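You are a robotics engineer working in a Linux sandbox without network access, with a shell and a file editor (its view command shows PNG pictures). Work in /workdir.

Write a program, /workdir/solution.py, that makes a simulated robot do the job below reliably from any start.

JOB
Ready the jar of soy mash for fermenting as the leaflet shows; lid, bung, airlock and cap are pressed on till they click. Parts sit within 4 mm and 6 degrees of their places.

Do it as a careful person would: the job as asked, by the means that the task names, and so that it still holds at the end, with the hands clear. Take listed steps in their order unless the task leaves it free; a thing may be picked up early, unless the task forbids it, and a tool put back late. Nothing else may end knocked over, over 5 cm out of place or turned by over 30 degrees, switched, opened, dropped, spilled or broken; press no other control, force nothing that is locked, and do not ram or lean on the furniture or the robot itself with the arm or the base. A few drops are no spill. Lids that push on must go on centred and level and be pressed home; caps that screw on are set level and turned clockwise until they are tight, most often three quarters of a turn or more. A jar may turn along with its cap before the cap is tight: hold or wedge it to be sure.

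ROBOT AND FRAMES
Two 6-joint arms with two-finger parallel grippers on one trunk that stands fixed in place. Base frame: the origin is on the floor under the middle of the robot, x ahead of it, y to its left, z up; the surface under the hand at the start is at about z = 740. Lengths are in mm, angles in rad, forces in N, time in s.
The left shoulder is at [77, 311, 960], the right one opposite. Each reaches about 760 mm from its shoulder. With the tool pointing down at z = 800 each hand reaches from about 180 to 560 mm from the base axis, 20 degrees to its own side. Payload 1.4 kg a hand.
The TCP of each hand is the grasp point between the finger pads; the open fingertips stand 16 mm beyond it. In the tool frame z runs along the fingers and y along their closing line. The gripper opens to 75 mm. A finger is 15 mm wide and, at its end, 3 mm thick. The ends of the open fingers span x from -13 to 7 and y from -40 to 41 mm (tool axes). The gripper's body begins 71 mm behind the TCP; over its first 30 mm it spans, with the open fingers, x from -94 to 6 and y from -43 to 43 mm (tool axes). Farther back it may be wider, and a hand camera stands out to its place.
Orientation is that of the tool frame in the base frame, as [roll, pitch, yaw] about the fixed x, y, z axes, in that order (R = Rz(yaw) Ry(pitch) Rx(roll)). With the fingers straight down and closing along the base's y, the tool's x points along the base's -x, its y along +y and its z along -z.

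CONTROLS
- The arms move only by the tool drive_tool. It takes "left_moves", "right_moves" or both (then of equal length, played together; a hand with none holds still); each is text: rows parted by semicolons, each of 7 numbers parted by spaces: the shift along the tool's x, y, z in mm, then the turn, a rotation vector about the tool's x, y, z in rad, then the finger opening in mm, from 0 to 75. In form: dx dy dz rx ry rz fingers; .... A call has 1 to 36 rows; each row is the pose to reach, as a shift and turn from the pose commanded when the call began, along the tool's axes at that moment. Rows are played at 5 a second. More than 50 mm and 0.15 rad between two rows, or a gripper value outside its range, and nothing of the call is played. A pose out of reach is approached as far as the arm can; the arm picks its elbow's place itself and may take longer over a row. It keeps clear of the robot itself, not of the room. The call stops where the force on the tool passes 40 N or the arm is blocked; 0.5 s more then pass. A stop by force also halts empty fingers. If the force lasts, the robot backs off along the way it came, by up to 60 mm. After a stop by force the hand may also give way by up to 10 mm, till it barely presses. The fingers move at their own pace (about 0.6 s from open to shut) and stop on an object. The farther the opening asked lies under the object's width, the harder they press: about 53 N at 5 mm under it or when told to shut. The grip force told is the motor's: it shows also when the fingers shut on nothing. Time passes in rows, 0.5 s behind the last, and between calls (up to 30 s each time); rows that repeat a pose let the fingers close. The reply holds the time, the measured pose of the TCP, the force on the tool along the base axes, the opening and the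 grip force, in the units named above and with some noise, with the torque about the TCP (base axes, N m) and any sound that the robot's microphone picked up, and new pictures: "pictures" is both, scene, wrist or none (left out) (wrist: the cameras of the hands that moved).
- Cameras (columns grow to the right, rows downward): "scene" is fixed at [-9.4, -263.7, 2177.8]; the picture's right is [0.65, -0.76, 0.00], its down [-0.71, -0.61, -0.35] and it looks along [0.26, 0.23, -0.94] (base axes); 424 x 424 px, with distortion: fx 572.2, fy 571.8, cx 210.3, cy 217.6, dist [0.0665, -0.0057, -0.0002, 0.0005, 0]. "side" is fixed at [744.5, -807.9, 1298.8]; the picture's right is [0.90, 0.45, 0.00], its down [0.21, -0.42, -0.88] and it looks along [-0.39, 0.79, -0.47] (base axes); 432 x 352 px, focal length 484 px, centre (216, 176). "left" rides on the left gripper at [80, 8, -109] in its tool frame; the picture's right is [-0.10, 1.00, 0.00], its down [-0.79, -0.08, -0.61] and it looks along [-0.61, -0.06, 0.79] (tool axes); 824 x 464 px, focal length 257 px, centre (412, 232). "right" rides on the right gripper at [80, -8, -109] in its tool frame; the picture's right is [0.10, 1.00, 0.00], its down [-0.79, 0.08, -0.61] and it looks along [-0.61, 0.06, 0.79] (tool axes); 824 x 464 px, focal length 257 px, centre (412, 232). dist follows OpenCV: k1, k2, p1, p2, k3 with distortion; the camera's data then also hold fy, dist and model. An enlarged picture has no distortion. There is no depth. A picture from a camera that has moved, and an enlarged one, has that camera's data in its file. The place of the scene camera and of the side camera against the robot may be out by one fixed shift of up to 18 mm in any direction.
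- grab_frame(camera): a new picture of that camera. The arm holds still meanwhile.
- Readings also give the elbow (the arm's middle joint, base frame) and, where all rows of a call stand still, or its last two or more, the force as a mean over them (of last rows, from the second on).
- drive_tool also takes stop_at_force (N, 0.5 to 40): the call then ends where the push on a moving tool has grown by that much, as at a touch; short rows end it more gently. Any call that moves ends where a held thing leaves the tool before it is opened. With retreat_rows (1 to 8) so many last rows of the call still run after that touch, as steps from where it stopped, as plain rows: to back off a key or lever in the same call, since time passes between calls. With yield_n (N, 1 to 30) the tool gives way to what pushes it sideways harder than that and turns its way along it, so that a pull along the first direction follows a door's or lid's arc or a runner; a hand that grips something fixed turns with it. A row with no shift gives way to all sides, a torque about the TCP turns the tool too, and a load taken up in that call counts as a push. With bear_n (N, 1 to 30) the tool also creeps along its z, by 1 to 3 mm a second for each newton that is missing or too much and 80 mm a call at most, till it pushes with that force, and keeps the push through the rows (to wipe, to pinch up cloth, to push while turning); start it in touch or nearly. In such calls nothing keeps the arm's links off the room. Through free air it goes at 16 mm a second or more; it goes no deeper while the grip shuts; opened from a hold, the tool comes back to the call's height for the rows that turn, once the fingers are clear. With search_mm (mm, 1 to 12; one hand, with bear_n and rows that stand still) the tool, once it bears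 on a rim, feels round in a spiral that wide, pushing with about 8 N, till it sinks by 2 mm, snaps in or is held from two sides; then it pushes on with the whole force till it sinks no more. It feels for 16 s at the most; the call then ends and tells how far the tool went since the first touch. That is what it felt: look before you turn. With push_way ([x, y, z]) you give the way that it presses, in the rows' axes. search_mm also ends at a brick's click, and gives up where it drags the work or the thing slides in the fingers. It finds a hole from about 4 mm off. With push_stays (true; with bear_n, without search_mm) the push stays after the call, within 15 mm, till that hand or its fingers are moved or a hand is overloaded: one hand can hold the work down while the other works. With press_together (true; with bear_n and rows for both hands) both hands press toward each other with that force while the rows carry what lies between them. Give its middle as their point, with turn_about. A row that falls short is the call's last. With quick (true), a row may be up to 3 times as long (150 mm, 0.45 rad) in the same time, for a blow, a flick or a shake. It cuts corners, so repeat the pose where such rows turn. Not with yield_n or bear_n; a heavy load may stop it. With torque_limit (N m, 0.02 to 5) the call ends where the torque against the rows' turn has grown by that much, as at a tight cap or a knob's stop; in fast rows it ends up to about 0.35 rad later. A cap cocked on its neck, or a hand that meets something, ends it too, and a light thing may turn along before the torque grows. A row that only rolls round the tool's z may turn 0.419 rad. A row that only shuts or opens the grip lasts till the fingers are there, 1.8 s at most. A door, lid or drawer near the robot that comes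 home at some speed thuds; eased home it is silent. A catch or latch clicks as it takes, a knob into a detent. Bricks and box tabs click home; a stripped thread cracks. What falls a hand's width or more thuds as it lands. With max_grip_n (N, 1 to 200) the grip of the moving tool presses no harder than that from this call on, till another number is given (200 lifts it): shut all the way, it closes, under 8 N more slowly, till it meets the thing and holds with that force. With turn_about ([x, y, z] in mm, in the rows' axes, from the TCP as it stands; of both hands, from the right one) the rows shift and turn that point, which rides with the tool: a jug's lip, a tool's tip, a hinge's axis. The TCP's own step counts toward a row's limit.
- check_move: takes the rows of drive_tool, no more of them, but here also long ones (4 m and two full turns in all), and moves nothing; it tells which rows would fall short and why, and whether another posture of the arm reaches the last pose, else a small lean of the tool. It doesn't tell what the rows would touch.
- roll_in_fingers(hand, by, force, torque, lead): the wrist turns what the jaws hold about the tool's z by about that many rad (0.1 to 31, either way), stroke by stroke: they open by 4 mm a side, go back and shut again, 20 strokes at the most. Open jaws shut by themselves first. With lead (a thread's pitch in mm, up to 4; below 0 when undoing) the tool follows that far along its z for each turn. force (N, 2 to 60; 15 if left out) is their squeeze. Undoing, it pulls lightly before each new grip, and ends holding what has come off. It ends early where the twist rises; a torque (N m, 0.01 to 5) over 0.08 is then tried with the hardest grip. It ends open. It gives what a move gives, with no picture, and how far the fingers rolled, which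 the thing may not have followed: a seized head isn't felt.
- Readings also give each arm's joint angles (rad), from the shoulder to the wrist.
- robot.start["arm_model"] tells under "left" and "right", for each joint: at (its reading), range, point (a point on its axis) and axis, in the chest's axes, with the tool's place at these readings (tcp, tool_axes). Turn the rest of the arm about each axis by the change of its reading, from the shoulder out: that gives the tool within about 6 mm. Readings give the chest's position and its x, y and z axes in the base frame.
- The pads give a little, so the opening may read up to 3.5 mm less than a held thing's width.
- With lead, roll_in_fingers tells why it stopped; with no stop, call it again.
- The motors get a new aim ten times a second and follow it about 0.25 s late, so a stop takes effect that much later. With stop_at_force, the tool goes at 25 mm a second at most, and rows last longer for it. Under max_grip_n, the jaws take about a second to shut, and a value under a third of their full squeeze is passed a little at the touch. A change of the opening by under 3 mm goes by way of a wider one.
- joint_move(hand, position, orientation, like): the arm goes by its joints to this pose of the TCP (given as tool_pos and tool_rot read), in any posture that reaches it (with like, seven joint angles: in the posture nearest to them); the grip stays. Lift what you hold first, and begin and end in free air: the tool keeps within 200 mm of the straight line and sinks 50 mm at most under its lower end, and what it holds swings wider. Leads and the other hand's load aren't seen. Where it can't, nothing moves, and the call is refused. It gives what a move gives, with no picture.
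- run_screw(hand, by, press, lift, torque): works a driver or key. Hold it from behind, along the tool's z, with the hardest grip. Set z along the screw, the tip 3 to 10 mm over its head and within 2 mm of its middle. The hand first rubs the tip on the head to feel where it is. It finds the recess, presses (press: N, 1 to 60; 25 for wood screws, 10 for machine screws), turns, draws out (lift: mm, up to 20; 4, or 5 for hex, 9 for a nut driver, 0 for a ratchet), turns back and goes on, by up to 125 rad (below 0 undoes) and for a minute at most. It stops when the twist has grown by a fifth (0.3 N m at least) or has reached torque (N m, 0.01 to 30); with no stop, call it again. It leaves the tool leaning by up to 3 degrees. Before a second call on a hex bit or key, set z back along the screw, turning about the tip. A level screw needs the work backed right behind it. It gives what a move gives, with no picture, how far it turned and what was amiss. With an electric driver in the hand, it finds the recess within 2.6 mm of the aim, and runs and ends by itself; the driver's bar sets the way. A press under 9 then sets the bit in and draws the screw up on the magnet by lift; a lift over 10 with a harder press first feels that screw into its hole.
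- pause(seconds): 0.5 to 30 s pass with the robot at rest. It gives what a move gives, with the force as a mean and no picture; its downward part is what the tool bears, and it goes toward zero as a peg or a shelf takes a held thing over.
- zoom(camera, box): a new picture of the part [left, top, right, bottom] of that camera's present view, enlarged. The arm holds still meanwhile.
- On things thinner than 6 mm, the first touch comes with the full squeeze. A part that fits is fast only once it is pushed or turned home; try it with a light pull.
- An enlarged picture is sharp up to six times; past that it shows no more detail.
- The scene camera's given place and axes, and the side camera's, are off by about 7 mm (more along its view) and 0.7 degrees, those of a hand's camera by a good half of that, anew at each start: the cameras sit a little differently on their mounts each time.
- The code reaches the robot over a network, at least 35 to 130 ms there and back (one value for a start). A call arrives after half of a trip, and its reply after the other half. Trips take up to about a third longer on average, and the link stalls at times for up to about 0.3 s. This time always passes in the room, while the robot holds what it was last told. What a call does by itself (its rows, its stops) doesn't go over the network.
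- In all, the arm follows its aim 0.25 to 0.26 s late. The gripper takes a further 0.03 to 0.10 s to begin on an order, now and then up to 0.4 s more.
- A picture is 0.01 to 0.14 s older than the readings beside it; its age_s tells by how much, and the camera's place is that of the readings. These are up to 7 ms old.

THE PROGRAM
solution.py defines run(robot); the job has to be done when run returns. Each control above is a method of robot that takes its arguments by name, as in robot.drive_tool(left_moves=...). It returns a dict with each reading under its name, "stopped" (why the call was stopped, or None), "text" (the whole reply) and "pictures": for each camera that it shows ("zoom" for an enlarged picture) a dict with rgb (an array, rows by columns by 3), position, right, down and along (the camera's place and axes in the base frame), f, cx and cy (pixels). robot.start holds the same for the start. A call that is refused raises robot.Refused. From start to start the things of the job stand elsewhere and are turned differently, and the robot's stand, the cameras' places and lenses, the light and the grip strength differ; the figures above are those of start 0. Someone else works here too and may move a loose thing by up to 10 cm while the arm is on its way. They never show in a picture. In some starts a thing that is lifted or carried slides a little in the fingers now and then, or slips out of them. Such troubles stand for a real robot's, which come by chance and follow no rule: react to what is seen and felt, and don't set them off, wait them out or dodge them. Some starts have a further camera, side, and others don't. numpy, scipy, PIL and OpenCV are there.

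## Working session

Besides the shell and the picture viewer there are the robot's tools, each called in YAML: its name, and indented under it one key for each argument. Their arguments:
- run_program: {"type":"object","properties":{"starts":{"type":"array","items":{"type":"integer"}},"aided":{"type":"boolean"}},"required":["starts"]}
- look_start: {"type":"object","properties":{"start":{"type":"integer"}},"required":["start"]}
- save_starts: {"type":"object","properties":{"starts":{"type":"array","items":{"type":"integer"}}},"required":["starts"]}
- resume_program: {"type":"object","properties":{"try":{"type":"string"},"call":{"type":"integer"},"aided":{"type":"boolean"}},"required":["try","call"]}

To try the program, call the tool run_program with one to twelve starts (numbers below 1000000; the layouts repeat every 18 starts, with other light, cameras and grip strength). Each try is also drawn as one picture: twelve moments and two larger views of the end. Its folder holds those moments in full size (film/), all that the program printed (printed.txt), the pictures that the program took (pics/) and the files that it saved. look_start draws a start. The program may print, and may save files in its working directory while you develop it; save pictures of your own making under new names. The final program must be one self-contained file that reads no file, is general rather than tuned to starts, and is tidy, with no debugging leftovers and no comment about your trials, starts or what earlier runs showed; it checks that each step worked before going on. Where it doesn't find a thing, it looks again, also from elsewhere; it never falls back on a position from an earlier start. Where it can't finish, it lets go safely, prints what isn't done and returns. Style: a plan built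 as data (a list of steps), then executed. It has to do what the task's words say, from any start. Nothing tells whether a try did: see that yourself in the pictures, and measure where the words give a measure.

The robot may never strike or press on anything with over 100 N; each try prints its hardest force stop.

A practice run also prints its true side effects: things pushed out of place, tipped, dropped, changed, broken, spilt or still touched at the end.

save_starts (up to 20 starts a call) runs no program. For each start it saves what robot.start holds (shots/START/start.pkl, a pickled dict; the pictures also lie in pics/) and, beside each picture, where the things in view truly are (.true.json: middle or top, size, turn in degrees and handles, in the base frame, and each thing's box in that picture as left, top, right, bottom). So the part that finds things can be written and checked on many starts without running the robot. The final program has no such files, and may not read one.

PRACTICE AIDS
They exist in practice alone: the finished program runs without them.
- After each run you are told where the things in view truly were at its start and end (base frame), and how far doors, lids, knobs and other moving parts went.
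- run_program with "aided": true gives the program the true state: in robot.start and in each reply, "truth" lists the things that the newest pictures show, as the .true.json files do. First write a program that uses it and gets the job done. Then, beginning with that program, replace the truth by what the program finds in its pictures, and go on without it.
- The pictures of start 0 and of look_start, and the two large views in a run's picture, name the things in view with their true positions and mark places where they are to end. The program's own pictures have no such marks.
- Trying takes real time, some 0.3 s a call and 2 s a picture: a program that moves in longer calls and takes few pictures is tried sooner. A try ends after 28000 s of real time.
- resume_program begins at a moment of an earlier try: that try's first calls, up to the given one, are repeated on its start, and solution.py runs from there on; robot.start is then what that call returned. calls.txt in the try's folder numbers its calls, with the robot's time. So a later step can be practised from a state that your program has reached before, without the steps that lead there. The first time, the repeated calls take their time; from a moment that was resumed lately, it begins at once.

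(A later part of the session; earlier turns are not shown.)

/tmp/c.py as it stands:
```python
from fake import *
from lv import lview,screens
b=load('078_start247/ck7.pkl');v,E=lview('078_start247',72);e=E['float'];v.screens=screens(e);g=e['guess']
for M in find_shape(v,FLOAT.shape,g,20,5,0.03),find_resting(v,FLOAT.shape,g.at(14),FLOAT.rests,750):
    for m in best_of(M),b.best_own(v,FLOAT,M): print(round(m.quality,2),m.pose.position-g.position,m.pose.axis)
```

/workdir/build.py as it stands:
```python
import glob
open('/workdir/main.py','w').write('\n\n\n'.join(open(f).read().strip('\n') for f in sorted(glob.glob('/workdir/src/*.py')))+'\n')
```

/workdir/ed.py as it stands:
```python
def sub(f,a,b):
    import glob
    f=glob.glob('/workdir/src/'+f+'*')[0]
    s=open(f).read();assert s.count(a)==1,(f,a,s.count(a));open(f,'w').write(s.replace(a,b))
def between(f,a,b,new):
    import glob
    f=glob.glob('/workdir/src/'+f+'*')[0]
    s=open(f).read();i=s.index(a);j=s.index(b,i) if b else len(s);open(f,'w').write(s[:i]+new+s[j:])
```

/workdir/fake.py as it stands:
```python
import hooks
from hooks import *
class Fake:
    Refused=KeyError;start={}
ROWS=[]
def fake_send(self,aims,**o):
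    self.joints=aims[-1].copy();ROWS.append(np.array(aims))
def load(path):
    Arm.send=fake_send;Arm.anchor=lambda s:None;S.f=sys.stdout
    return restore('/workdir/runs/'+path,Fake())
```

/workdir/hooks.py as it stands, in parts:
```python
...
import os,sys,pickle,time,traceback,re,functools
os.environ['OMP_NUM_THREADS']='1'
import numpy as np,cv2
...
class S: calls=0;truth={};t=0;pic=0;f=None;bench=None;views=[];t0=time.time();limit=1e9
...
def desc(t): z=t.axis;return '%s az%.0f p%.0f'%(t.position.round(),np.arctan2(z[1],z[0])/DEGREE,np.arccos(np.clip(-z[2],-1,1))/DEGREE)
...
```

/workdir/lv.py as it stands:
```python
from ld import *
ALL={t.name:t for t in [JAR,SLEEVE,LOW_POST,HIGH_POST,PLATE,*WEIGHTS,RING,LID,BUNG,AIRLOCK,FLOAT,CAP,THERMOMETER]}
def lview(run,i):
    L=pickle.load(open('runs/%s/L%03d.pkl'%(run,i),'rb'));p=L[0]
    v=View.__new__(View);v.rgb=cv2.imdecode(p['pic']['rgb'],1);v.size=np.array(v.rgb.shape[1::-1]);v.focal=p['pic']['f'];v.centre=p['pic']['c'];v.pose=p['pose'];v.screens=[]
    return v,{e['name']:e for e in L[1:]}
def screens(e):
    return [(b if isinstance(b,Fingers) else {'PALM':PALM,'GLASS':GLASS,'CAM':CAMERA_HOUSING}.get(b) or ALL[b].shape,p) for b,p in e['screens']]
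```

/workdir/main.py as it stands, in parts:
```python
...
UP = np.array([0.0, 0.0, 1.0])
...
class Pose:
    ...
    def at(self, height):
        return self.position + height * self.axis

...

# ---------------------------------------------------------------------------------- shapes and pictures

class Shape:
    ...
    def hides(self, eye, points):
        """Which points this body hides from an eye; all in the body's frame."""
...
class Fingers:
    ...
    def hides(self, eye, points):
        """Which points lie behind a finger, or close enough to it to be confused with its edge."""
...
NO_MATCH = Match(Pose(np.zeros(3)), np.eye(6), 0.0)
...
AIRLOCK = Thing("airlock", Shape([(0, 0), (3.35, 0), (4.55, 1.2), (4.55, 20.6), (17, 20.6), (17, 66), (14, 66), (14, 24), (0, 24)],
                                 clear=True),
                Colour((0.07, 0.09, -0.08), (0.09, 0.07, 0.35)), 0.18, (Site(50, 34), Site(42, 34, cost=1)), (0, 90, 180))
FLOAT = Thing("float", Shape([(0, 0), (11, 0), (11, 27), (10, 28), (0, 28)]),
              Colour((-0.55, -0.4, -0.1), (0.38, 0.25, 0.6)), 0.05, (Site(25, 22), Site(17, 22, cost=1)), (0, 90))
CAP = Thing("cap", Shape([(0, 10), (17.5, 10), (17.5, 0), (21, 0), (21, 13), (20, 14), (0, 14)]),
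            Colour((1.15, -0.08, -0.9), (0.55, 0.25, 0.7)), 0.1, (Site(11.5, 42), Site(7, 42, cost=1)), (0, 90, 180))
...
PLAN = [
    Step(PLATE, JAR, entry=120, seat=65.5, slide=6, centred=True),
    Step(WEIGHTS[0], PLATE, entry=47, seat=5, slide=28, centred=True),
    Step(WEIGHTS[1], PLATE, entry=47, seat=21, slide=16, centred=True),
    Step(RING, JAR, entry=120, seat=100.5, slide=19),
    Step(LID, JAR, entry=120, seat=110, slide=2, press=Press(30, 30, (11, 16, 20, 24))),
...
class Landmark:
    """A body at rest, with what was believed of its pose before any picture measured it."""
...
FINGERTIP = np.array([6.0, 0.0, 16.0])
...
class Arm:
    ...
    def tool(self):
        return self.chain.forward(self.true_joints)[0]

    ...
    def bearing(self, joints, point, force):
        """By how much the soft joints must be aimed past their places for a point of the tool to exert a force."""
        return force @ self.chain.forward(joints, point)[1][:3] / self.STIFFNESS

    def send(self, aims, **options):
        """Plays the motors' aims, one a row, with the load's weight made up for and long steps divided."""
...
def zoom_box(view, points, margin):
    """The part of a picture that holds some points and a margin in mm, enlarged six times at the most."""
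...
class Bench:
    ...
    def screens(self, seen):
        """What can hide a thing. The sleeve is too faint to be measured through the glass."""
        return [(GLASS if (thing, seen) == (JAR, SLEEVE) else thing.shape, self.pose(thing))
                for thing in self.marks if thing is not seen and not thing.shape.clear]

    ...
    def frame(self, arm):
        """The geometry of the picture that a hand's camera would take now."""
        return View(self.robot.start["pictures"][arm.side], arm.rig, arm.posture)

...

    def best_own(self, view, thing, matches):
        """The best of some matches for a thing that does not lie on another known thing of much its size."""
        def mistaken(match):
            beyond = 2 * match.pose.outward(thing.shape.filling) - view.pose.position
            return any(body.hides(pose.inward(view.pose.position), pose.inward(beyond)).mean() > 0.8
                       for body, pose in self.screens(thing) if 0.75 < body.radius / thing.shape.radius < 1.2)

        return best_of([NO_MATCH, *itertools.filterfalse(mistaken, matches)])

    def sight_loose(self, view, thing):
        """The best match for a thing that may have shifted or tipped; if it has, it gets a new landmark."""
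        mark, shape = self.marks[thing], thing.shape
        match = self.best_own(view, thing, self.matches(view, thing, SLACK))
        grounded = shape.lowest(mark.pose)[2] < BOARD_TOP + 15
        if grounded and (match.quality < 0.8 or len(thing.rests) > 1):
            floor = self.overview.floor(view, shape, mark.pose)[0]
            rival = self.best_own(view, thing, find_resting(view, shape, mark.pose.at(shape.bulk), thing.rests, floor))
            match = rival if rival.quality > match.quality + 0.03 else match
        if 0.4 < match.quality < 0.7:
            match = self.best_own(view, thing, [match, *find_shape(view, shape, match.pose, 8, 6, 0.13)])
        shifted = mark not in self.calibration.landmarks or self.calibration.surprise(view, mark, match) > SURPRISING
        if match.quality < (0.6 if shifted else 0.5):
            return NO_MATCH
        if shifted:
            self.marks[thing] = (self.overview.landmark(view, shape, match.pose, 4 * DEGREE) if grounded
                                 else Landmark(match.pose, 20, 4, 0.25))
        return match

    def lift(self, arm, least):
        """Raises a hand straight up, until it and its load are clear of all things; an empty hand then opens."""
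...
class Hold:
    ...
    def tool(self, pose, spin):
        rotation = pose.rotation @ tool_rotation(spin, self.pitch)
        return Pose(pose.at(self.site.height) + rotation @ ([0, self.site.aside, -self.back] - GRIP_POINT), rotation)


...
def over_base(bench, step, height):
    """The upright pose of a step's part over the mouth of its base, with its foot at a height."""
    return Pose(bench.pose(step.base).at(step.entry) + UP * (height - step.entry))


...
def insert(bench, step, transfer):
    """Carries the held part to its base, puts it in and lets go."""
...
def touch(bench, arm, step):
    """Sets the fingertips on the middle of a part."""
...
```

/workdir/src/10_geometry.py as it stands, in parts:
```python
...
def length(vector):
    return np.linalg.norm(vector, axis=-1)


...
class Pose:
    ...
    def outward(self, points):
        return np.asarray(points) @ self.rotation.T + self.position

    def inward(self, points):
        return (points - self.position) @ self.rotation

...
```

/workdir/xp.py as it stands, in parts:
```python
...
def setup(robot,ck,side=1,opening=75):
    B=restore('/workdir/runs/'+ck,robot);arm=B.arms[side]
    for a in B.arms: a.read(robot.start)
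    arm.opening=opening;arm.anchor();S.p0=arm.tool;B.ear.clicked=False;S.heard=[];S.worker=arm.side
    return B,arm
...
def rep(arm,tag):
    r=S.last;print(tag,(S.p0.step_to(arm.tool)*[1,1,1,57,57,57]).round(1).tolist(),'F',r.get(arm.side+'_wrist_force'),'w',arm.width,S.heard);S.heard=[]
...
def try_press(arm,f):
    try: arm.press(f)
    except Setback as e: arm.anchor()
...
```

```bash
cd /workdir && cat xp.py; grep -n "class Fingers" -A32 src/*.py | cut -d- -f3-; ls runs/078_start247 | grep -v "^L\|^S0"; ls runs/078_start247/film; sed -n '415,430p' runs/078_start247/calls.txt | cut -c1-150
```

```text
import hooks
from hooks import *
def setup(robot,ck,side=1,opening=75):
    B=restore('/workdir/runs/'+ck,robot);arm=B.arms[side]
    for a in B.arms: a.read(robot.start)
    arm.opening=opening;arm.anchor();S.p0=arm.tool;B.ear.clicked=False;S.heard=[];S.worker=arm.side
    return B,arm
_read=Arm.read
def read(self,r):
    _read(self,r)
    for l in r['text'].split('\n'):
        if 'heard' in l and hasattr(S,'heard'): S.heard.append(l[7:])
Arm.read=read
def rep(arm,tag):
    r=S.last;print(tag,(S.p0.step_to(arm.tool)*[1,1,1,57,57,57]).round(1).tolist(),'F',r.get(arm.side+'_wrist_force'),'w',arm.width,S.heard);S.heard=[]
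def grip_force(arm,n):
    arm.read(arm.robot.drive_tool(**{arm.side+'_moves':';'.join(['0 0 0 0 0 0 %g'%arm.opening]*4)},max_grip_n=n))
def grab_airlock(B,arm,n=None,h=50):
    tool=arm.tool.moved(B.pose(AIRLOCK).at(h)-arm.tool.outward(GRIP_POINT))
    arm.opening=46;arm.glide(raised(tool,30));arm.glide(tool,5);arm.settle(tool,GRIP_POINT,0.6)
    if n: grip_force(arm,n)
    arm.set_fingers(0);S.p0=arm.tool;rep(arm,'grip')
def wrench_ramp(arm,wrench,scales,point=GRIP_POINT):
    j0=arm.joints.copy();push=arm.chain.forward(arm.true_joints,point)[1].T@wrench/arm.STIFFNESS;hit=False
    for k in scales:
        arm.send([j0+push*k+np.sign(push)*arm.FRICTION*(abs(push*k)>2e-3)]*3);hit=any('pop' in h for h in S.heard);rep(arm,'W%g'%k)
        if hit: break
    arm.send([j0]*3);return hit
def seen(B,arm,things):
    for t in things: B.marks[t]=Landmark(B.pose(t),3,6,0.08)
    for a in B.arms: B.look(a,things)
    print([(t.name,(B.pose(t).position-B.pose(LID).position).round(1).tolist()) for t in things])

def centre_press(B,arm,height=55,span=0,bias=(0,0),off=(0,0,0),forces=(4,7,11)):
    top=B.pose(AIRLOCK).at(height+2)+off;over=arm.tool.moved(top+3*UP-arm.tool.outward(FINGERTIP))
    arm.set_fingers(span);arm.glide(over.moved(18*UP));arm.settle(over.moved(15*UP),FINGERTIP,1.5);arm.glide(over,4);arm.settle(over,FINGERTIP,0.6);S.p0=over;rep(arm,'over')
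    arm.dip(arm.tool.outward(FINGERTIP)[2]-top[2]+2);rep(arm,'dip')
    for f in forces:
        if B.ear.clicked: break
        arm.press(f);rep(arm,'press%g'%f)
    arm.glide(raised(arm.tool,35),6);arm.set_fingers(75);rep(arm,'up');B.ear.clicked=False
def truth(tag):
    print(tag,[(t['name'][-7:],t['centre'][2],t['tilt']) for t in S.truth if t['name'] in('bored bung','airlock','jar lid')])
def see(B,arm,tag): B.look(arm,[LID]);truth(tag)
def out_in(B,arm):
    grab_airlock(B,arm);low=arm.tool
    arm.glide(low.moved(10*UP),2);rep(arm,'lifted')
    arm.set_fingers(50);arm.glide(raised(arm.tool,40),6);arm.set_fingers(75);rep(arm,'released')
def hover(B,arm,height=58,h=3):
    top=B.pose(AIRLOCK).at(height);over=arm.tool.moved(top+h*UP-arm.tool.outward(FINGERTIP))
    arm.set_fingers(0);arm.glide(over.moved(18*UP));arm.settle(over.moved(15*UP),FINGERTIP,1.5);arm.glide(over,4);arm.settle(over,FINGERTIP,0.6);S.p0=over.moved(-h*UP);rep(arm,'over')
def weak_trial(robot,G,h,forces,off=(0,0,0),after=None):
    B,arm=setup(robot,'047_start189/ck7.pkl')
    B.marks[AIRLOCK].pose=B.pose(AIRLOCK).moved(np.array(off,float))
    grab_airlock(B,arm,G,h=h);print(S.last['right_finger_force'])
    for f in forces:
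        try: arm.press(f)
        except Setback as e: print(e);arm.anchor()
        rep(arm,'G%g press%g'%(G,f))
        if B.ear.clicked: break
    if after: after(B,arm)
    arm.set_fingers(50);rep(arm,'open')
def level_trial(robot,G,h,forces,off=(0,0,0),roll=0,pitch=90,after=None):
    B,arm=setup(robot,'047_start189/ck7.pkl')
    tool=Hold(Site(h,34),pitch*DEGREE).tool(B.pose(AIRLOCK).moved(2*UP),36*DEGREE);tool=tool.moved(tool.rotation@off,tool.axis*roll*DEGREE)
    B.move(arm,raised(tool,30));arm.opening=48;arm.glide(tool,5);arm.settle(tool,GRIP_POINT,0.6)
    grip_force(arm,G);S.p0=tool;rep(arm,'at');arm.set_fingers(0);rep(arm,'grip')
    for f in forces:
        try: arm.press(f)
        except Setback as e: print(e);arm.anchor()
        rep(arm,'G%g press%g'%(G,f))
        if B.ear.clicked: break
    if after: after(B,arm)
    arm.set_fingers(50);rep(arm,'open')
def pinch_trial(B,arm,G,forces):
    arm.set_fingers(0,8,max_grip_n=G);S.p0=arm.tool;rep(arm,'G%g ff%s'%(G,S.last[arm.side+'_finger_force']))
    for f in forces:
        try: arm.press(f)
        except Setback as e: print(e);arm.anchor()
        rep(arm,' press%g'%f)
        if B.ear.clicked or arm.tool.position[2]<S.p0.position[2]-4: break
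    arm.set_fingers(48);c=B.ear.clicked;B.ear.clicked=False;return c
def tr(B,arm):
    T=arm.robot.grab_frame(camera=arm.partner.side)['truth'];print([(t['name'][-4:],t['centre'][2],t['tilt']) for t in T if t['name'] in('bored bung','airlock','jar lid')])
def pull(B,arm):
    arm.set_fingers(0,8,max_grip_n=12);S.p0=arm.tool
    for f in 3,5,7,9,11,13:
        j=arm.joints.copy();push=arm.bearing(arm.true_joints,GRIP_POINT,f*UP);slip=-arm.SHOULDER*arm.FRICTION
        try: arm.send([j+push*s+slip for s in (0.3,0.6,0.8,1,1)]+[j]*2)
        except Setback as e: print(e);arm.anchor()
        hit=any('pop' in h for h in S.heard);rep(arm,'pull%g'%f)
        if hit: break
    arm.set_fingers(48)
def heard():
    h=' '.join(S.heard);S.heard=[];return h
def try_press(arm,f):
    try: arm.press(f)
    except Setback as e: arm.anchor()
def goto(B,arm,R,h,off=0,roll=0,point=GRIP_POINT,along=0):
    R=turn(R[:,2]*roll*DEGREE)@R;t=Pose(B.pose(BUNG).position+UP*(4+h)+R[:,1]*off+unit(R[:,2]*[1,1,0])*along-R@point,R)
    arm.glide(t,5);arm.settle(t,point,0.5)
def unlatch(B,arm,R):
    arm.set_fingers(48);goto(B,arm,R,27);arm.set_fingers(0,4,max_grip_n=12);heard();h=''
    for f in 7.5,8.2,9,10,11,13:
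        j=arm.joints.copy();push=arm.bearing(arm.true_joints,GRIP_POINT,f*UP);slip=-arm.SHOULDER*arm.FRICTION
        try: arm.send([j+push*s+slip for s in (0.3,0.6,0.8,1,1)]+[j]*2)
        except Setback as e: arm.anchor()
        h=heard()
        if 'pop' in h: break
    arm.set_fingers(48);return '%g:%s'%(f,h+heard())
def relook(B,arm):
    B.stand(BUNG,B.pose(BUNG).position,1.5);B.stand(AIRLOCK,B.pose(BUNG).position+4*UP,1.5);B.stand(LID,B.pose(BUNG).position-20*UP,1.5)
    for a in arm,arm.partner: B.look(a,[BUNG,AIRLOCK])
    T={t['name']:t['centre'][2] for t in S.truth};return T.get('bored bung'),T.get('airlock')
def series(robot,method,n,seed=0,ck='059_start212/ck7.pkl'):
    B,arm=setup(robot,ck,opening=48);R=tool_rotation(np.arctan2(*arm.tool.axis[1::-1]),85*DEGREE);rng=np.random.default_rng(seed);out=[]
    for k in range(n):
        tag,h=method(B,arm,R,rng);out.append('%s %s'%(tag,h))
        if 'pop' in h:
            arm.set_fingers(48);goto(B,arm,R,25);arm.set_fingers(0,6,max_grip_n=2);try_press(arm,4.5);h=heard();out[-1]+=' AGAIN '+h
            if 'snap' not in h: break
        u=unlatch(B,arm,R)
        for _ in range(2):
            if u.count('snap')>=u.count('pop'): u=unlatch(B,arm,R)
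        z=relook(B,arm)
        if z not in((881,907),(880,906)): out.append('%s %s'%(u,z))
        if z[0] is None or z[1] is None or z[0]>882 or abs(z[1]-907)>3: break
    print(len(out),'; '.join(out))
def m_pinch(G=1,h=25,so=0.8,sr=1.2):
    def m(B,arm,R,rng):
        off,roll=rng.normal(size=2)*[so,sr];goto(B,arm,R,h,off,roll);hh=arm.tool.outward(GRIP_POINT)[2]-B.pose(BUNG).position[2]-4
        arm.set_fingers(0,6,max_grip_n=G);heard()
        for f in 3.5,4.5:
            try_press(arm,f);s=heard()
            if s: break
        arm.set_fingers(48);return '%.1f/%.1f/h%.0f/%g'%(off,roll,hh,f),s+heard()
    return m
def make_popped(B,arm,R):
    for k in range(4):
        if k: goto(B,arm,R,25)
        arm.set_fingers(0,8,max_grip_n=2);try_press(arm,3.5);a=heard();arm.set_fingers(48)
        u=unlatch(B,arm,R);z=relook(B,arm);print('pop try',a,u,z)
        if z[0] and z[0]>=882: return True
def shove(arm,F,point=FINGERTIP,hold=3,keep=False):
    j=arm.joints.copy();push=arm.chain.forward(arm.true_joints,point)[1][:3].T@F/arm.STIFFNESS;slip=np.sign(push)*arm.FRICTION*0.7*(abs(push)>0.01)
    try: arm.send([j+push*s+slip for s in list(np.linspace(0,1,8))+[1]*hold]+([] if keep else [j+push*s for s in (0.7,0.4,0.1)]+[j]*2))
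    except Setback as e: print(e);arm.anchor()
def press_dir(arm,F):
    push=arm.chain.forward(arm.true_joints,FINGERTIP)[1][:3].T@F/arm.STIFFNESS;slip=arm.SHOULDER*arm.FRICTION;j=arm.joints.copy()
    try: arm.send([j+push*s+slip for s in np.linspace(0,1.25,11).clip(max=1)]+[j+push*s-slip for s in np.linspace(0.8,-0.2,6).clip(0)]+[j])
    except Setback as e: arm.anchor()
def m_rim(along=19,lean=0.0,so=1.0,forces=(2.5,4,6,9),side=0):
    def m(B,arm,R,rng):
        off,al=rng.normal(size=2)*so+[side,along]
        goto(B,arm,R,66+10,0,0,FINGERTIP,6);arm.set_fingers(0,max_grip_n=200)
        goto(B,arm,R,66+9,off,0,FINGERTIP,al);goto(B,arm,R,66+4,off,0,FINGERTIP,al)
        arm.dip(arm.tool.outward(FINGERTIP)[2]-B.pose(BUNG).position[2]-68);s=heard();f=0;z0=arm.tool.outward(FINGERTIP)[2]-B.pose(BUNG).position[2]-68
        for f in forces if not s else ():
            press_dir(arm,-f*(UP+lean*unit(R[:,2]*[1,1,0])));s=heard()
            if s: break
        arm.glide(arm.tool.moved(14*UP),6);arm.set_fingers(48);goto(B,arm,R,66+10,0,0,FINGERTIP,6)
        return '%.1f/%.1f/z%.1f/%g'%(off,al,z0,f),s+heard()
    return m
def popped_state(robot):
    B,arm=setup(robot,'059_start212/ck7.pkl',opening=48);R=tool_rotation(np.arctan2(*arm.tool.axis[1::-1]),85*DEGREE)
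    print(m_rim()(B,arm,R,np.random.default_rng(1)),relook(B,arm));return B,arm,R
src/20_vision.py:105:class Fingers:
    """The two fingers at some opening, as wedges in the tool's frame."""

    FACES = np.array([[1, 0, 0], [0, 0, 1], [0, 0, -1], [-1, 0, 1.1], [0, -1, 0], [0, 1, 0.3]])

    def __init__(self, opening):
        self.opening = opening

    def section(self, side, back):
        """The four corners of one finger's cross-section, so far back from its tip."""
        return np.array([[x, side * (self.opening / 2 + y), 16 - back]
                         for x in (6, -2 - 0.95 * back) for y in (0, 3 + 0.27 * back)])

    def hides(self, eye, points):
        """Which points lie behind a finger, or close enough to it to be confused with its edge."""
        bounds = np.array([7.5, 17.5, 80, 21.5, 1 - self.opening / 2, 9.3 + self.opening / 2])
        hidden = np.zeros(len(points), bool)
        for mirror in ([1, 1, 1], [1, -1, 1]):
            faces = self.FACES * mirror
            rate = (points - eye) @ faces.T
            share = (bounds - faces @ eye) / np.where(rate == 0, 1e-9, rate)
            hidden |= np.where(rate < 0, share, 0).max(1) < np.where(rate >= 0, share, 1).min(1).clip(max=1)
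        return hidden


class View:
    """A picture with its camera's best known pose, and the (body, pose) pairs that may hide things in it."""

    def __init__(self, picture, rig, posture=None):
        self.rgb = np.asarray(picture["rgb"])
        self.size = np.array(self.rgb.shape[1::-1])
        self.focal = picture["f"]
        self.centre = np.array([picture["cx"], picture["cy"]]) - 0.5
calls.txt
ck0.pkl
ck1.pkl
ck2.pkl
ck3.pkl
ck4.pkl
ck5.pkl
ck6.pkl
ck7.pkl
ck8.pkl
ck9.pkl
film
film.png
kicks.txt
pics
printed.txt
solution.py
trace.txt
00_0s.png
01_43s.png
02_90s.png
03_136s.png
04_194s.png
05_276s.png
06_379s.png
07_528s.png
08_721s.png
09_846s.png
10_1017s.png
11_1072s.png
415 740.6 s zoom
416 741.7 s zoom
417 750.4 s drive_tool
418 750.5 s zoom
419 752.7 s drive_tool
420 754.6 s drive_tool
421 756.0 s drive_tool
422 757.2 s drive_tool
423 758.4 s drive_tool
424 760.3 s drive_tool
425 764.5 s drive_tool
426 768.7 s drive_tool
427 773.0 s drive_tool
428 777.2 s drive_tool
429 779.1 s drive_tool
430 780.1 s drive_tool
```

View /tmp/a.png

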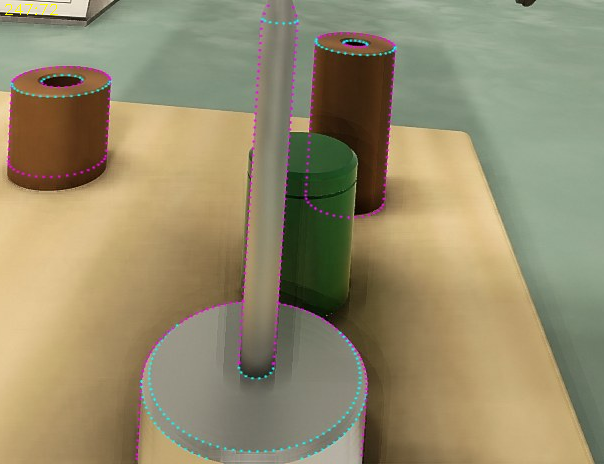

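```bash
cd /workdir && cp -r src old/src_078 && cat > /tmp/e.py <<'EOF'
from ed import *
between('60','    def best_own(','    def sight_loose(','''    def best_own(self, view, thing, matches):
        """The best and nearest of some matches for a thing that does not lie on another known thing of much its size."""
        shape = thing.shape

        def mistaken(match):
            beyond = 2 * match.pose.outward(shape.filling) - view.pose.position
            return any(body.hides(pose.inward(view.pose.position), pose.inward(beyond)).mean() > 0.8
                       for body, pose in self.screens(thing) if 0.75 < body.radius / shape.radius < 1.2)

        return max([NO_MATCH, *itertools.filterfalse(mistaken, matches)], key=lambda match: self.merit(thing, match))

    def merit(self, thing, match):
        """The quality of a match, less what it loses by lying far from the thing's last place."""
        distance = length(match.pose.at(thing.shape.bulk) - self.pose(thing).at(thing.shape.bulk))
        return match.quality - max(distance - 20, 0) / 150

''')
sub('60','match = rival if rival.quality > match.quality + 0.03 else match','match = rival if self.merit(thing, rival) > self.merit(thing, match) + 0.03 else match')
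EOF
PYTHONPATH=$PYTHONPATH:/workdir python3 /tmp/e.py && python3 build.py && cat >> /tmp/c.py <<'EOF'
b.marks[FLOAT].pose=g
m=b.sight_loose(v,FLOAT) if hasattr(v,'rig') and 0 else None
EOF
PYTHONPATH=$PYTHONPATH:/workdir python3 /tmp/c.py
cat > solution.py <<'EOF'
import sys,os
os.environ['OMP_NUM_THREADS']='1'
sys.path.insert(0,'/workdir')
from xp import *
def run(robot):
    S.limit=300
    B,arm=setup(robot,'078_start247/ck8.pkl',1,0)
    B.marks[CAP]=Landmark(over_base(B,PLAN[8],57),2,2,0.05)
    def peek(tag):
        f=B.frame(arm.partner);box=zoom_box(f,B.pose(CAP).outward(CAP.shape.skin),30)
        r=B.robot.zoom(camera='left',box=box);cv2.imwrite(tag+'.png',r['pictures']['zoom']['rgb'][::-1,::-1,::-1])
        print(tag,[(t['name'][-4:],t['centre'],t['tilt']) for t in r['truth'] if t['name'] in('bored bung','airlock','jar lid') or 'cap' in t['name'] or 'float' in t['name']])
    peek('a0');print(desc(arm.tool),arm.tool.outward(FINGERTIP)-B.pose(AIRLOCK).at(70))
    j=arm.joints.copy()
    for f in 2.5,4:
        push=arm.bearing(arm.true_joints,FINGERTIP,-f*UP);slip=arm.SHOULDER*arm.FRICTION
        arm.send([j+push*s+slip for s in np.linspace(0,1.25,11).clip(max=1)]);rep(arm,'hold%g'%f);peek('a%g'%f)
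        arm.send([j+push*s-slip for s in np.linspace(0.8,-0.2,6).clip(0)]+[j]);rep(arm,'off')
        if B.ear.clicked: return
    for k in range(3):
        B.lift(arm,20);peek('b%d'%k);touch(B,arm,PLAN[8]);rep(arm,'touch')
        for f in 2.5,4:
            try_press(arm,f);rep(arm,'press%g'%f)
            if B.ear.clicked: return
EOF
```

```text
0.87 [ 3.   0.1 -1.3] [-0.  0.  1.]
0.87 [ 3.   0.1 -1.3] [-0.  0.  1.]
0.94 [ 55.9 -10.6   8.2] [0. 0. 1.]
0.82 [ 51.8 -21.2  22.4] [ 0.1  1.  -0. ]
```

resume_program:
  try: "078_start247"
  call: 424
  aided: true

```text
start 247: the program ran to its end; ended at 767 s after 5 calls; force stops 0; side effects: jar cap is still touched; picture: runs/079_start247/film.png
truly, at the start (base frame, mm): mash jar middle [542.0, 51.0, 800.0], turned -96.0 degrees; pressing plate middle [664.0, 376.0, 769.0], turned 113.0 degrees; stoneware weight middle [473.0, 385.0, 758.0], turned -90.0 degrees; stoneware weight middle [473.0, 295.0, 758.0], turned -90.0 degrees; sealing ring middle [568.0, 215.0, 754.0], turned -90.0 degrees; airlock float middle [497.0, -293.0, 764.0], turned -107.0 degrees; dial thermometer middle [457.0, -289.0, 784.0], turned 135.0 degrees; jar lid middle [553.0, -110.0, 765.0], turned -158.0 degrees; bored bung middle [566.0, -369.0, 751.0], turned -92.0 degrees; airlock middle [610.0, -318.0, 773.0], turned 112.0 degrees; airlock cap middle [435.0, -131.0, 757.0], turned -173.0 degrees; weight board middle [533.0, 290.0, 745.0], turned -90.0 degrees; airlock board middle [501.0, -202.0, 765.0], turned -92.0 degrees
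truly, at the end (base frame, mm): mash jar middle [542.0, 49.0, 800.0], turned -96.0 degrees; pressing plate middle [544.0, 67.0, 829.0], turned 79.0 degrees; stoneware weight middle [544.0, 67.0, 835.0], turned -129.0 degrees; stoneware weight middle [544.0, 67.0, 819.0], turned -108.0 degrees; sealing ring middle [544.0, 65.0, 844.0], turned -105.0 degrees; airlock float middle [545.0, 66.0, 915.0], turned -132.0 degrees; dial thermometer middle [447.0, -287.0, 784.0], turned 133.0 degrees; jar lid middle [544.0, 66.0, 864.0], turned -137.0 degrees; bored bung middle [544.0, 66.0, 880.0], turned -36.0 degrees; airlock middle [544.0, 66.0, 904.0], turned 138.0 degrees; airlock cap middle [544.0, 66.0, 935.0], turned -157.0 degrees; weight board middle [533.0, 290.0, 745.0], turned -90.0 degrees; jar leaflet middle [806.0, 42.0, 873.0], turned -87.0 degrees; airlock board middle [496.0, -202.0, 765.0], turned -93.0 degrees
a0 [('loat', [545.0, 66.0, 915.0], 0), (' lid', [544.0, 66.0, 864.0], 0), ('bung', [544.0, 66.0, 880.0], 0), ('lock', [544.0, 66.0, 904.0], 0), (' cap', [544.0, 66.0, 935.0], 0)]
[546.  55. 950.] az48 p85 [1.1 0.2 1.9]
hold2.5 [0.0, 0.5, -2.1, -0.1, 0.0, 0.0] F [-1.4, -0.5, 4.7] w 0.0 []
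a2.5 [('loat', [545.0, 66.0, 915.0], 0), (' lid', [544.0, 66.0, 864.0], 0), ('bung', [544.0, 66.0, 880.0], 0), ('lock', [544.0, 66.0, 904.0], 0), (' cap', [544.0, 66.0, 934.0], 0)]
off [-0.2, 0.7, -0.7, 0.1, -0.1, 0.0] F [0.8, 0.5, 0.6] w 0.0 ['snap']
```

```bash
cd /workdir && python3 -c "
import cv2,numpy as np
cv2.imwrite('/tmp/a.png',np.vstack([cv2.imread('runs/079_start247/a0.png'),cv2.imread('runs/079_start247/a2.5.png')]))"; cat runs/079_start247/calls.txt | tail -7; for r in runs/07[68]_* runs/05[79]_*; do echo -n "${r##*/} "; awk '/=== STEP 8/,/=== STEP 9/' $r/trace.txt | grep -E "CHECK cap|press|dip" | tail -n +2 | sed -E 's/^\[[0-9 ]*\] //; s/CHECK cap \(5.5,\) True//; s/moved//; s/clicked//; s/ +/ /g' | cut -c1-50 | tr '\n' '|' | cut -c1-200; echo; done
```

```text
423 758.4 s drive_tool
424 760.3 s drive_tool
425 761.5 s joint_move
426 761.6 s zoom
427 764.4 s drive_tool
428 764.5 s zoom
429 766.6 s drive_tool
076_start231 dip 2.4 [-0.1 -0.1 -1.8] F [1.5 1.3 1.2]| [-0.3 -0. 1. -0. 0.4]|dip 5.4 [-0.2 0.6 -4. ] F [-1.7 -0.9 2.4]|press 2.5 [0.3 0.3 0.4] F [-1. 0.2 0.3] True|

076_start232  [ 0.2 -0.1 0.6 -0. 0. ]|dip 5.8 [ 0.1 0.6 -4.5] F [-1.9 0. 2. ]|press 2.5 [0.4 0.1 0.9] F [-1. -0.9 0.7] True|

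076_start233 dip 3.0 [-0.3 0.4 -2.8] F [1.5 0.3 1.5]| [ 0.5 0.3 1. -0.1 0.3]|dip 6.7 [ 0.3 -0. -4.7] F [ 0.2 -0.1 2.8]|

076_start234 dip 2.0 [ 0.1 -0.2 -3.5] F [-2.1 -0.9 0.2]| [-0.3 -0.3 0.8 -0.1 0.4]|dip 4.7 [ 0.9 0.9 -3.4] F [-3.2 -1.3 3.4]|press 2.5 [-0. 1. 1.4] F [ 0.2 -0.6 -1.6] True|

076_start235  [-0.3 -0.1 1.1 -0.1 0.4]|dip 5.5 [ 0.1 -0.1 -4.4] F [-1.4 0.4 2. ]|press 2.5 [0. 0.2 0.9] F [-0.1 0.6 1.4] True|

076_start236  [ 0.2 -0. 1.1 -0. 0.1]|dip 3.8 [ 0. 0. -2.5] F [-1.4 -0.6 1.4]|press 2.5 [ 0.3 -0.2 0.5] F [0.2 0.2 1. ] False|press 4 [0.5 0.2 0.2] F [ 1.2 0.5 -0.2] True|

076_start237 dip 2.4 [ 0.1 0.3 -1.2] F [-0.9 -0.6 1.5]| [0.4 0.2 0.4 0.2 0.4]|dip 6.2 [ 0.1 0. -5.9] F [-0.4 -0.2 0.9]|press 2.5 [0.2 0.2 0.3] F [-0.7 0.2 0.1] True|

076_start238 dip 2.1 [-0.2 0.3 -4. ] F [2. 1.3 1.6]| [ 0.2 -0. 1. -0. 0.6]|dip 4.7 [ 0.1 0.1 -3.2] F [-0.6 0.1 1.9]|press 2.5 [ 0.6 -0. 1.6] F [ 0.1 -0.8 -1.5] True|

076_start239 dip 1.9 [-0.2 -0.1 -0.3] F [-0.2 0.4 0. ]|dip 1.6 [-0.2 -0.2 -1.4] F [4.4 2.3 1.8]| [ 0.1 0.1 1.1 -0.2 0.1]|dip 4.5 [ 0.3 -0.1 -3.8] F [-1.4 -0.7 1.6]|press 2.5 [ 0.4 -0.1 1.7] F [-0.8 0.5 0. ] True|

076_start240 dip 3.6 [ 0.1 0.6 -2. ] F [-1.7 -0.8 0.6]|dip 1.6 [-0.3 -0.1 -3.4] F [-5.9 -4.9 -2.2]| [ 0. -0. 0.8 -0.2 0.3]|dip 6.3 [ 0.1 -0.2 -6.6] F [-2. -1.7 1.9]|press 2.5 [-0.1 0.3 0.3] F [0.1 0. 0.3] True|

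076_start241  [-0.1 -0.2 1. -0.1 0.5]|dip 6.4 [ 0. 0.2 -6.2] F [ 0.1 -0.2 1.6]|press 2.5 [0.4 0.6 1.6] F [ 0.2 -0.5 -1.6] True|

076_start242  [ 0.4 0.1 0.8 -0. 0.5]|dip 7.8 [ 0.4 0.5 -7. ] F [0.2 0.9 1.7]|press 2.5 [-0.6 -0.4 0.6] F [ 0.3 1.3 -1.8] True|

078_start243 dip 3.2 [ 0.2 0.5 -0.4] F [-6.7 -3.6 -0.6]|dip 2.8 [-0.3 -0.2 -0.4] F [-8. -4.7 -1.6]| [-0.2 0. -0.8 -0.1 0.2]|dip 4.5 [-0.3 0.7 -4.8] F [0.8 1.5 0.2]|press 2.5 [-0.2 1.3 -0. ] F [ 0. -0.8 0.1] True|

078_start244  [-0. -0. 1.1 -0.1 0.2]|dip 3.1 [-0.1 0.6 -1.9] F [-2.3 -1.1 1.4]|press 2.5 [0.8 0.2 0.9] F [-0.1 0.2 -1.1] True|

078_start245 dip 4.9 [ 0.3 -0.1 -2.1] F [1.1 0. 1.9]|dip 2.8 [-0.2 0.4 -1. ] F [-0.1 0.8 1.9]| [ 0.2 0.2 1.1 0.1 -0.1]|dip 5.9 [-0.4 0.2 -3.9] F [0.2 0.1 2.1]|press 2.5 [-0. -0.4 0.7] F [0.1 0.3 1.6] True|

078_start246  [ 0. -0.1 0.9 -0.1 0.3]|dip 6.2 [-0. 0.6 -5.2] F [-1.1 -0.6 2.4]|press 2.5 [-0.1 0.6 1.6] F [-1.1 -2.2 0.6] True|

078_start247  [0.4 0.6 1.1 0.1 0.1]|dip 7.1 [-0.2 0.8 -5.7] F [-2.4 -1.3 1.7]|press 2.5 [0.1 0.9 0.3] F [-2.5 -1.1 -0.8] False|press 4 [ 1.5 -0.7 0.4] F [ 0. 0.4 -1.1] False|press 6 [ 0.1 0.4 -0.4] F [-0.2 0.3 0.6

078_start248 dip 3.6 [-0.5 0.1 -5.9] F [-6.1 -4.2 -1.3]| [-0.1 -0.4 1. 0.1 0.2]|dip 3.7 [-0.2 0.4 -3. ] F [-2.6 -2.5 2.4]|press 2.5 [0.5 0. 0.6] F [-0.2 -0.1 -0.7] True|

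078_start252  [-0.1 -0.1 1.1 -0.1 0.3]|dip 5.6 [ 0. 0.6 -4.4] F [-1.6 -0.9 3.3]|press 2.5 [ 0.1 -0.3 1. ] F [0.6 0.7 0.3] True|

078_start253 dip 2.7 [-0.2 0.1 -2. ] F [-0.7 0.2 1. ]| [ 0.6 0.2 1. -0.2 -0. ]|dip 4.9 [ 0.2 0.2 -2.9] F [-0.9 -0.8 2.6]|press 2.5 [0.1 0.6 0.5] F [0.8 0.3 1.2] True|

078_start255 dip 2.5 [ 0.4 0.1 -3.7] F [-4.4 -3.7 -0.9]| [ 0.3 0.1 1. -0. 0.1]|dip 7.4 [-0.2 -0.1 -6.9] F [-1.5 -0.4 2.2]|press 2.5 [ 0.1 -0.1 0.4] F [-0.6 -0.2 0.9] False|press 4 [-0.2 1.3 0.5] F [0.6 0.2 1. ] Tr

078_start257 dip 2.3 [ 0.2 -0.2 -1.6] F [1.9 0.5 0.8]| [ 0.4 0.4 0.9 -0.1 -0. ]|dip 3.4 [ 0. 0. -2.2] F [-0.4 -0.2 1.3]|press 2.5 [-0.2 0.1 1.8] F [1.7 0.2 1. ] True|

078_start258  [ 0.4 0.4 1. -0.2 0.3]|dip 2.9 [ 0.3 0.5 -2.1] F [-1. -1.5 2.1]|press 2.5 [ 0.4 -0. 0.1] F [-0.2 -0.8 -1. ] True|

078_start260  [ 0. -0.2 0.9 -0.1 0.5]|dip 4.5 [ 0.9 0.2 -4. ] F [-1.3 0. 0.6]|press 2.5 [ 0.9 -1. 0.3] F [-0.3 0.1 1.8] True|

057_start193  [ 0.1 -0.2 1.1 -0.1 0.1]|dip 5.7 [ 0. 0.2 -4.6] F [-1.1 0.2 1.6]|press 2.5 [0.2 0.5 0.3] F [0.4 0.2 0.7] True|

057_start195 dip 2.4 [-0.7 1.1 -2.2] F [-6. -3. -0.9]| [ 0.6 0.1 0.9 -0.1 0.3]|dip 6.5 [ 0.3 -1.2 -5.1] F [ 0.7 -0.3 2.6]|press 2.5 [0. 0.2 1. ] F [ 0.1 -0.3 0.6] True|

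057_start196  [-0.2 -0.3 1.1 0. 0.2]|dip 5.0 [ 0.3 0.5 -3. ] F [-0.6 -0.2 0.7]|press 2.5 [0.2 0.2 0.6] F [ 0.4 0. -0.7] True|

057_start197  [ 0.3 0.2 0.7 -0.1 0.3]|dip 5.5 [-0.2 -0.3 -4.9] F [-1.2 -0.8 2.2]|press 2.5 [ 0.4 -0.1 0.4] F [0.8 0.5 1.4] True|

057_start199  [-0.2 0. 1.1 -0. 0.5]|dip 5.3 [-0. 0.2 -3.8] F [-2.1 -0.3 2.1]|press 2.5 [-0. 0.8 1.1] F [-0.3 -0.4 -0.6] True|

057_start208 dip 4.0 [ 0. -0.1 -3.1] F [-1.6 -1.8 0.2]| [ 0. 0.1 1.2 -0.1 0.2]|dip 7.0 [-0.1 0.1 -5.6] F [-0.2 0.1 2.4]|press 2.5 [0.4 0.4 1.9] F [ 0.2 0.6 -1.6] True|

059_start198  [ 0.1 -0. 1. -0. 0.5]|dip 3.1 [ 0.4 0.4 -1.1] F [-1.6 -1. 2.2]|press 2.5 [0.4 0. 0.5] F [-1.3 -0.5 1. ] True|

059_start201 dip 2.6 [-0.1 -0.3 -5.4] F [-5.9 -4.9 -2.2]| [0.5 0.2 0.1 0.1 0.2]|dip 3.6 [ 0.3 0.1 -3.2] F [-1. -0.4 -0.7]|

059_start203  [ 0.6 0.2 0.1 -0.2 0.1]|dip 6.3 [ 0.1 -0.3 -5.4] F [-0.4 0.1 1.1]|press 2.5 [ 0.3 -0. 1.6] F [ 0.8 1.1 -0.9] True|

059_start205 dip 3.9 [-0.3 0.4 -2.7] F [-1.4 -0.5 0.6]| [-0.1 0.2 1.1 -0.1 0.2]|dip 6.2 [-0.2 -0.1 -5.6] F [-1.3 -1.4 2. ]|press 2.5 [-0.3 0.5 1. ] F [ 0.1 -0.2 -1.3] True|

059_start206  [-0. 0.2 0.9 -0. 0.7]|dip 4.9 [ 1. 0.2 -4.6] F [-1.6 -0.5 1.8]|press 2.5 [0.8 0.5 1.2] F [-0.6 -0.3 0.8] True|

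059_start209 dip 5.3 [ 0.4 0.1 -2.9] F [-1.4 0.5 1.5]|dip 2.3 [-0.1 -0.6 -3.5] F [-7.8 -4.5 -2. ]| [ 0.4 0.3 0.8 0. -0.1]|dip 8.0 [-0.3 0.6 -6. ] F [-0.4 -0.8 1.5]|press 2.5 [0.6 0.2 0.6] F [-0.8 -0.2 0.3] True|

059_start210 dip 2.0 [-0.4 -0.1 -1.8] F [-2.2 -1.3 -0.4]| [-0.1 -0.4 0.9 -0. 0.2]|dip 6.8 [-0.3 0.4 -5.9] F [-0.8 -0.6 2.8]|press 2.5 [ 0.4 -0.1 0.6] F [-0.9 -0.9 0.7] True|

059_start212 dip 1.6 [-0. 0.3 -0. ] F [ 0.4 -0.5 1.8]|dip 1.6 [0.2 0. 0.3] F [1.7 0.7 1.4]| [-0.1 -0.1 1. -0.3 0.3]|dip 3.4 [-0.3 -0.2 -2.1] F [ 0.1 -0.5 1.4]|press 2.5 [-0.1 0.2 0.8] F [2.3 1.3 0.2] True|press 4 
```

View /tmp/a.png

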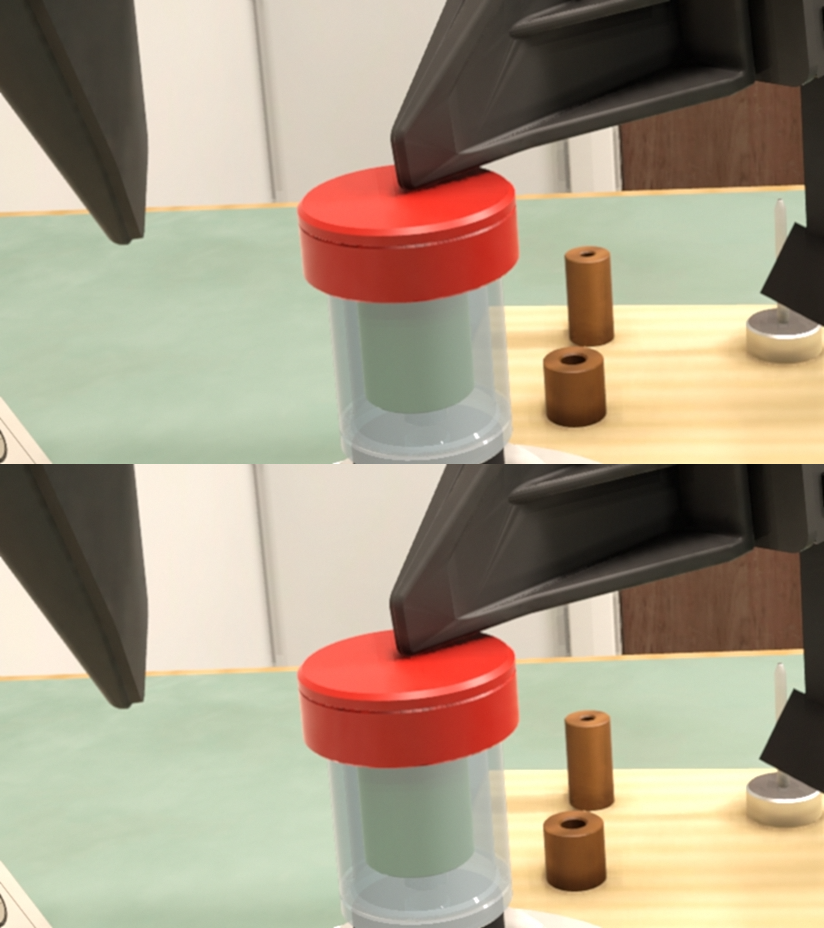

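```bash
cd /workdir && cat > solution.py <<'EOF'
import sys,os
os.environ['OMP_NUM_THREADS']='1'
sys.path.insert(0,'/workdir')
from xp import *
def run(robot):
    S.limit=300
    B,arm=setup(robot,'078_start247/ck8.pkl',1,0)
    B.marks[CAP]=Landmark(over_base(B,PLAN[8],57),2,2,0.05)
    for f in 2.5,4,4:
        try_press(arm,f);rep(arm,'press%g'%f)
        if B.ear.clicked: return
    for f in 2.5,4:
        j=arm.joints.copy()
        push=arm.bearing(arm.true_joints,FINGERTIP,-f*UP);slip=arm.SHOULDER*arm.FRICTION
        arm.send([j+push*s+slip for s in np.linspace(0,1.25,11).clip(max=1)]);rep(arm,'hold%g'%f)
        for k in range(2): arm.send([j+push+slip]*2);rep(arm,' still')
        arm.send([j+push*s-slip for s in np.linspace(0.8,-0.2,6).clip(0)]+[j]);rep(arm,'off')
        if B.ear.clicked: return
EOF
```

```text
(no output)
```

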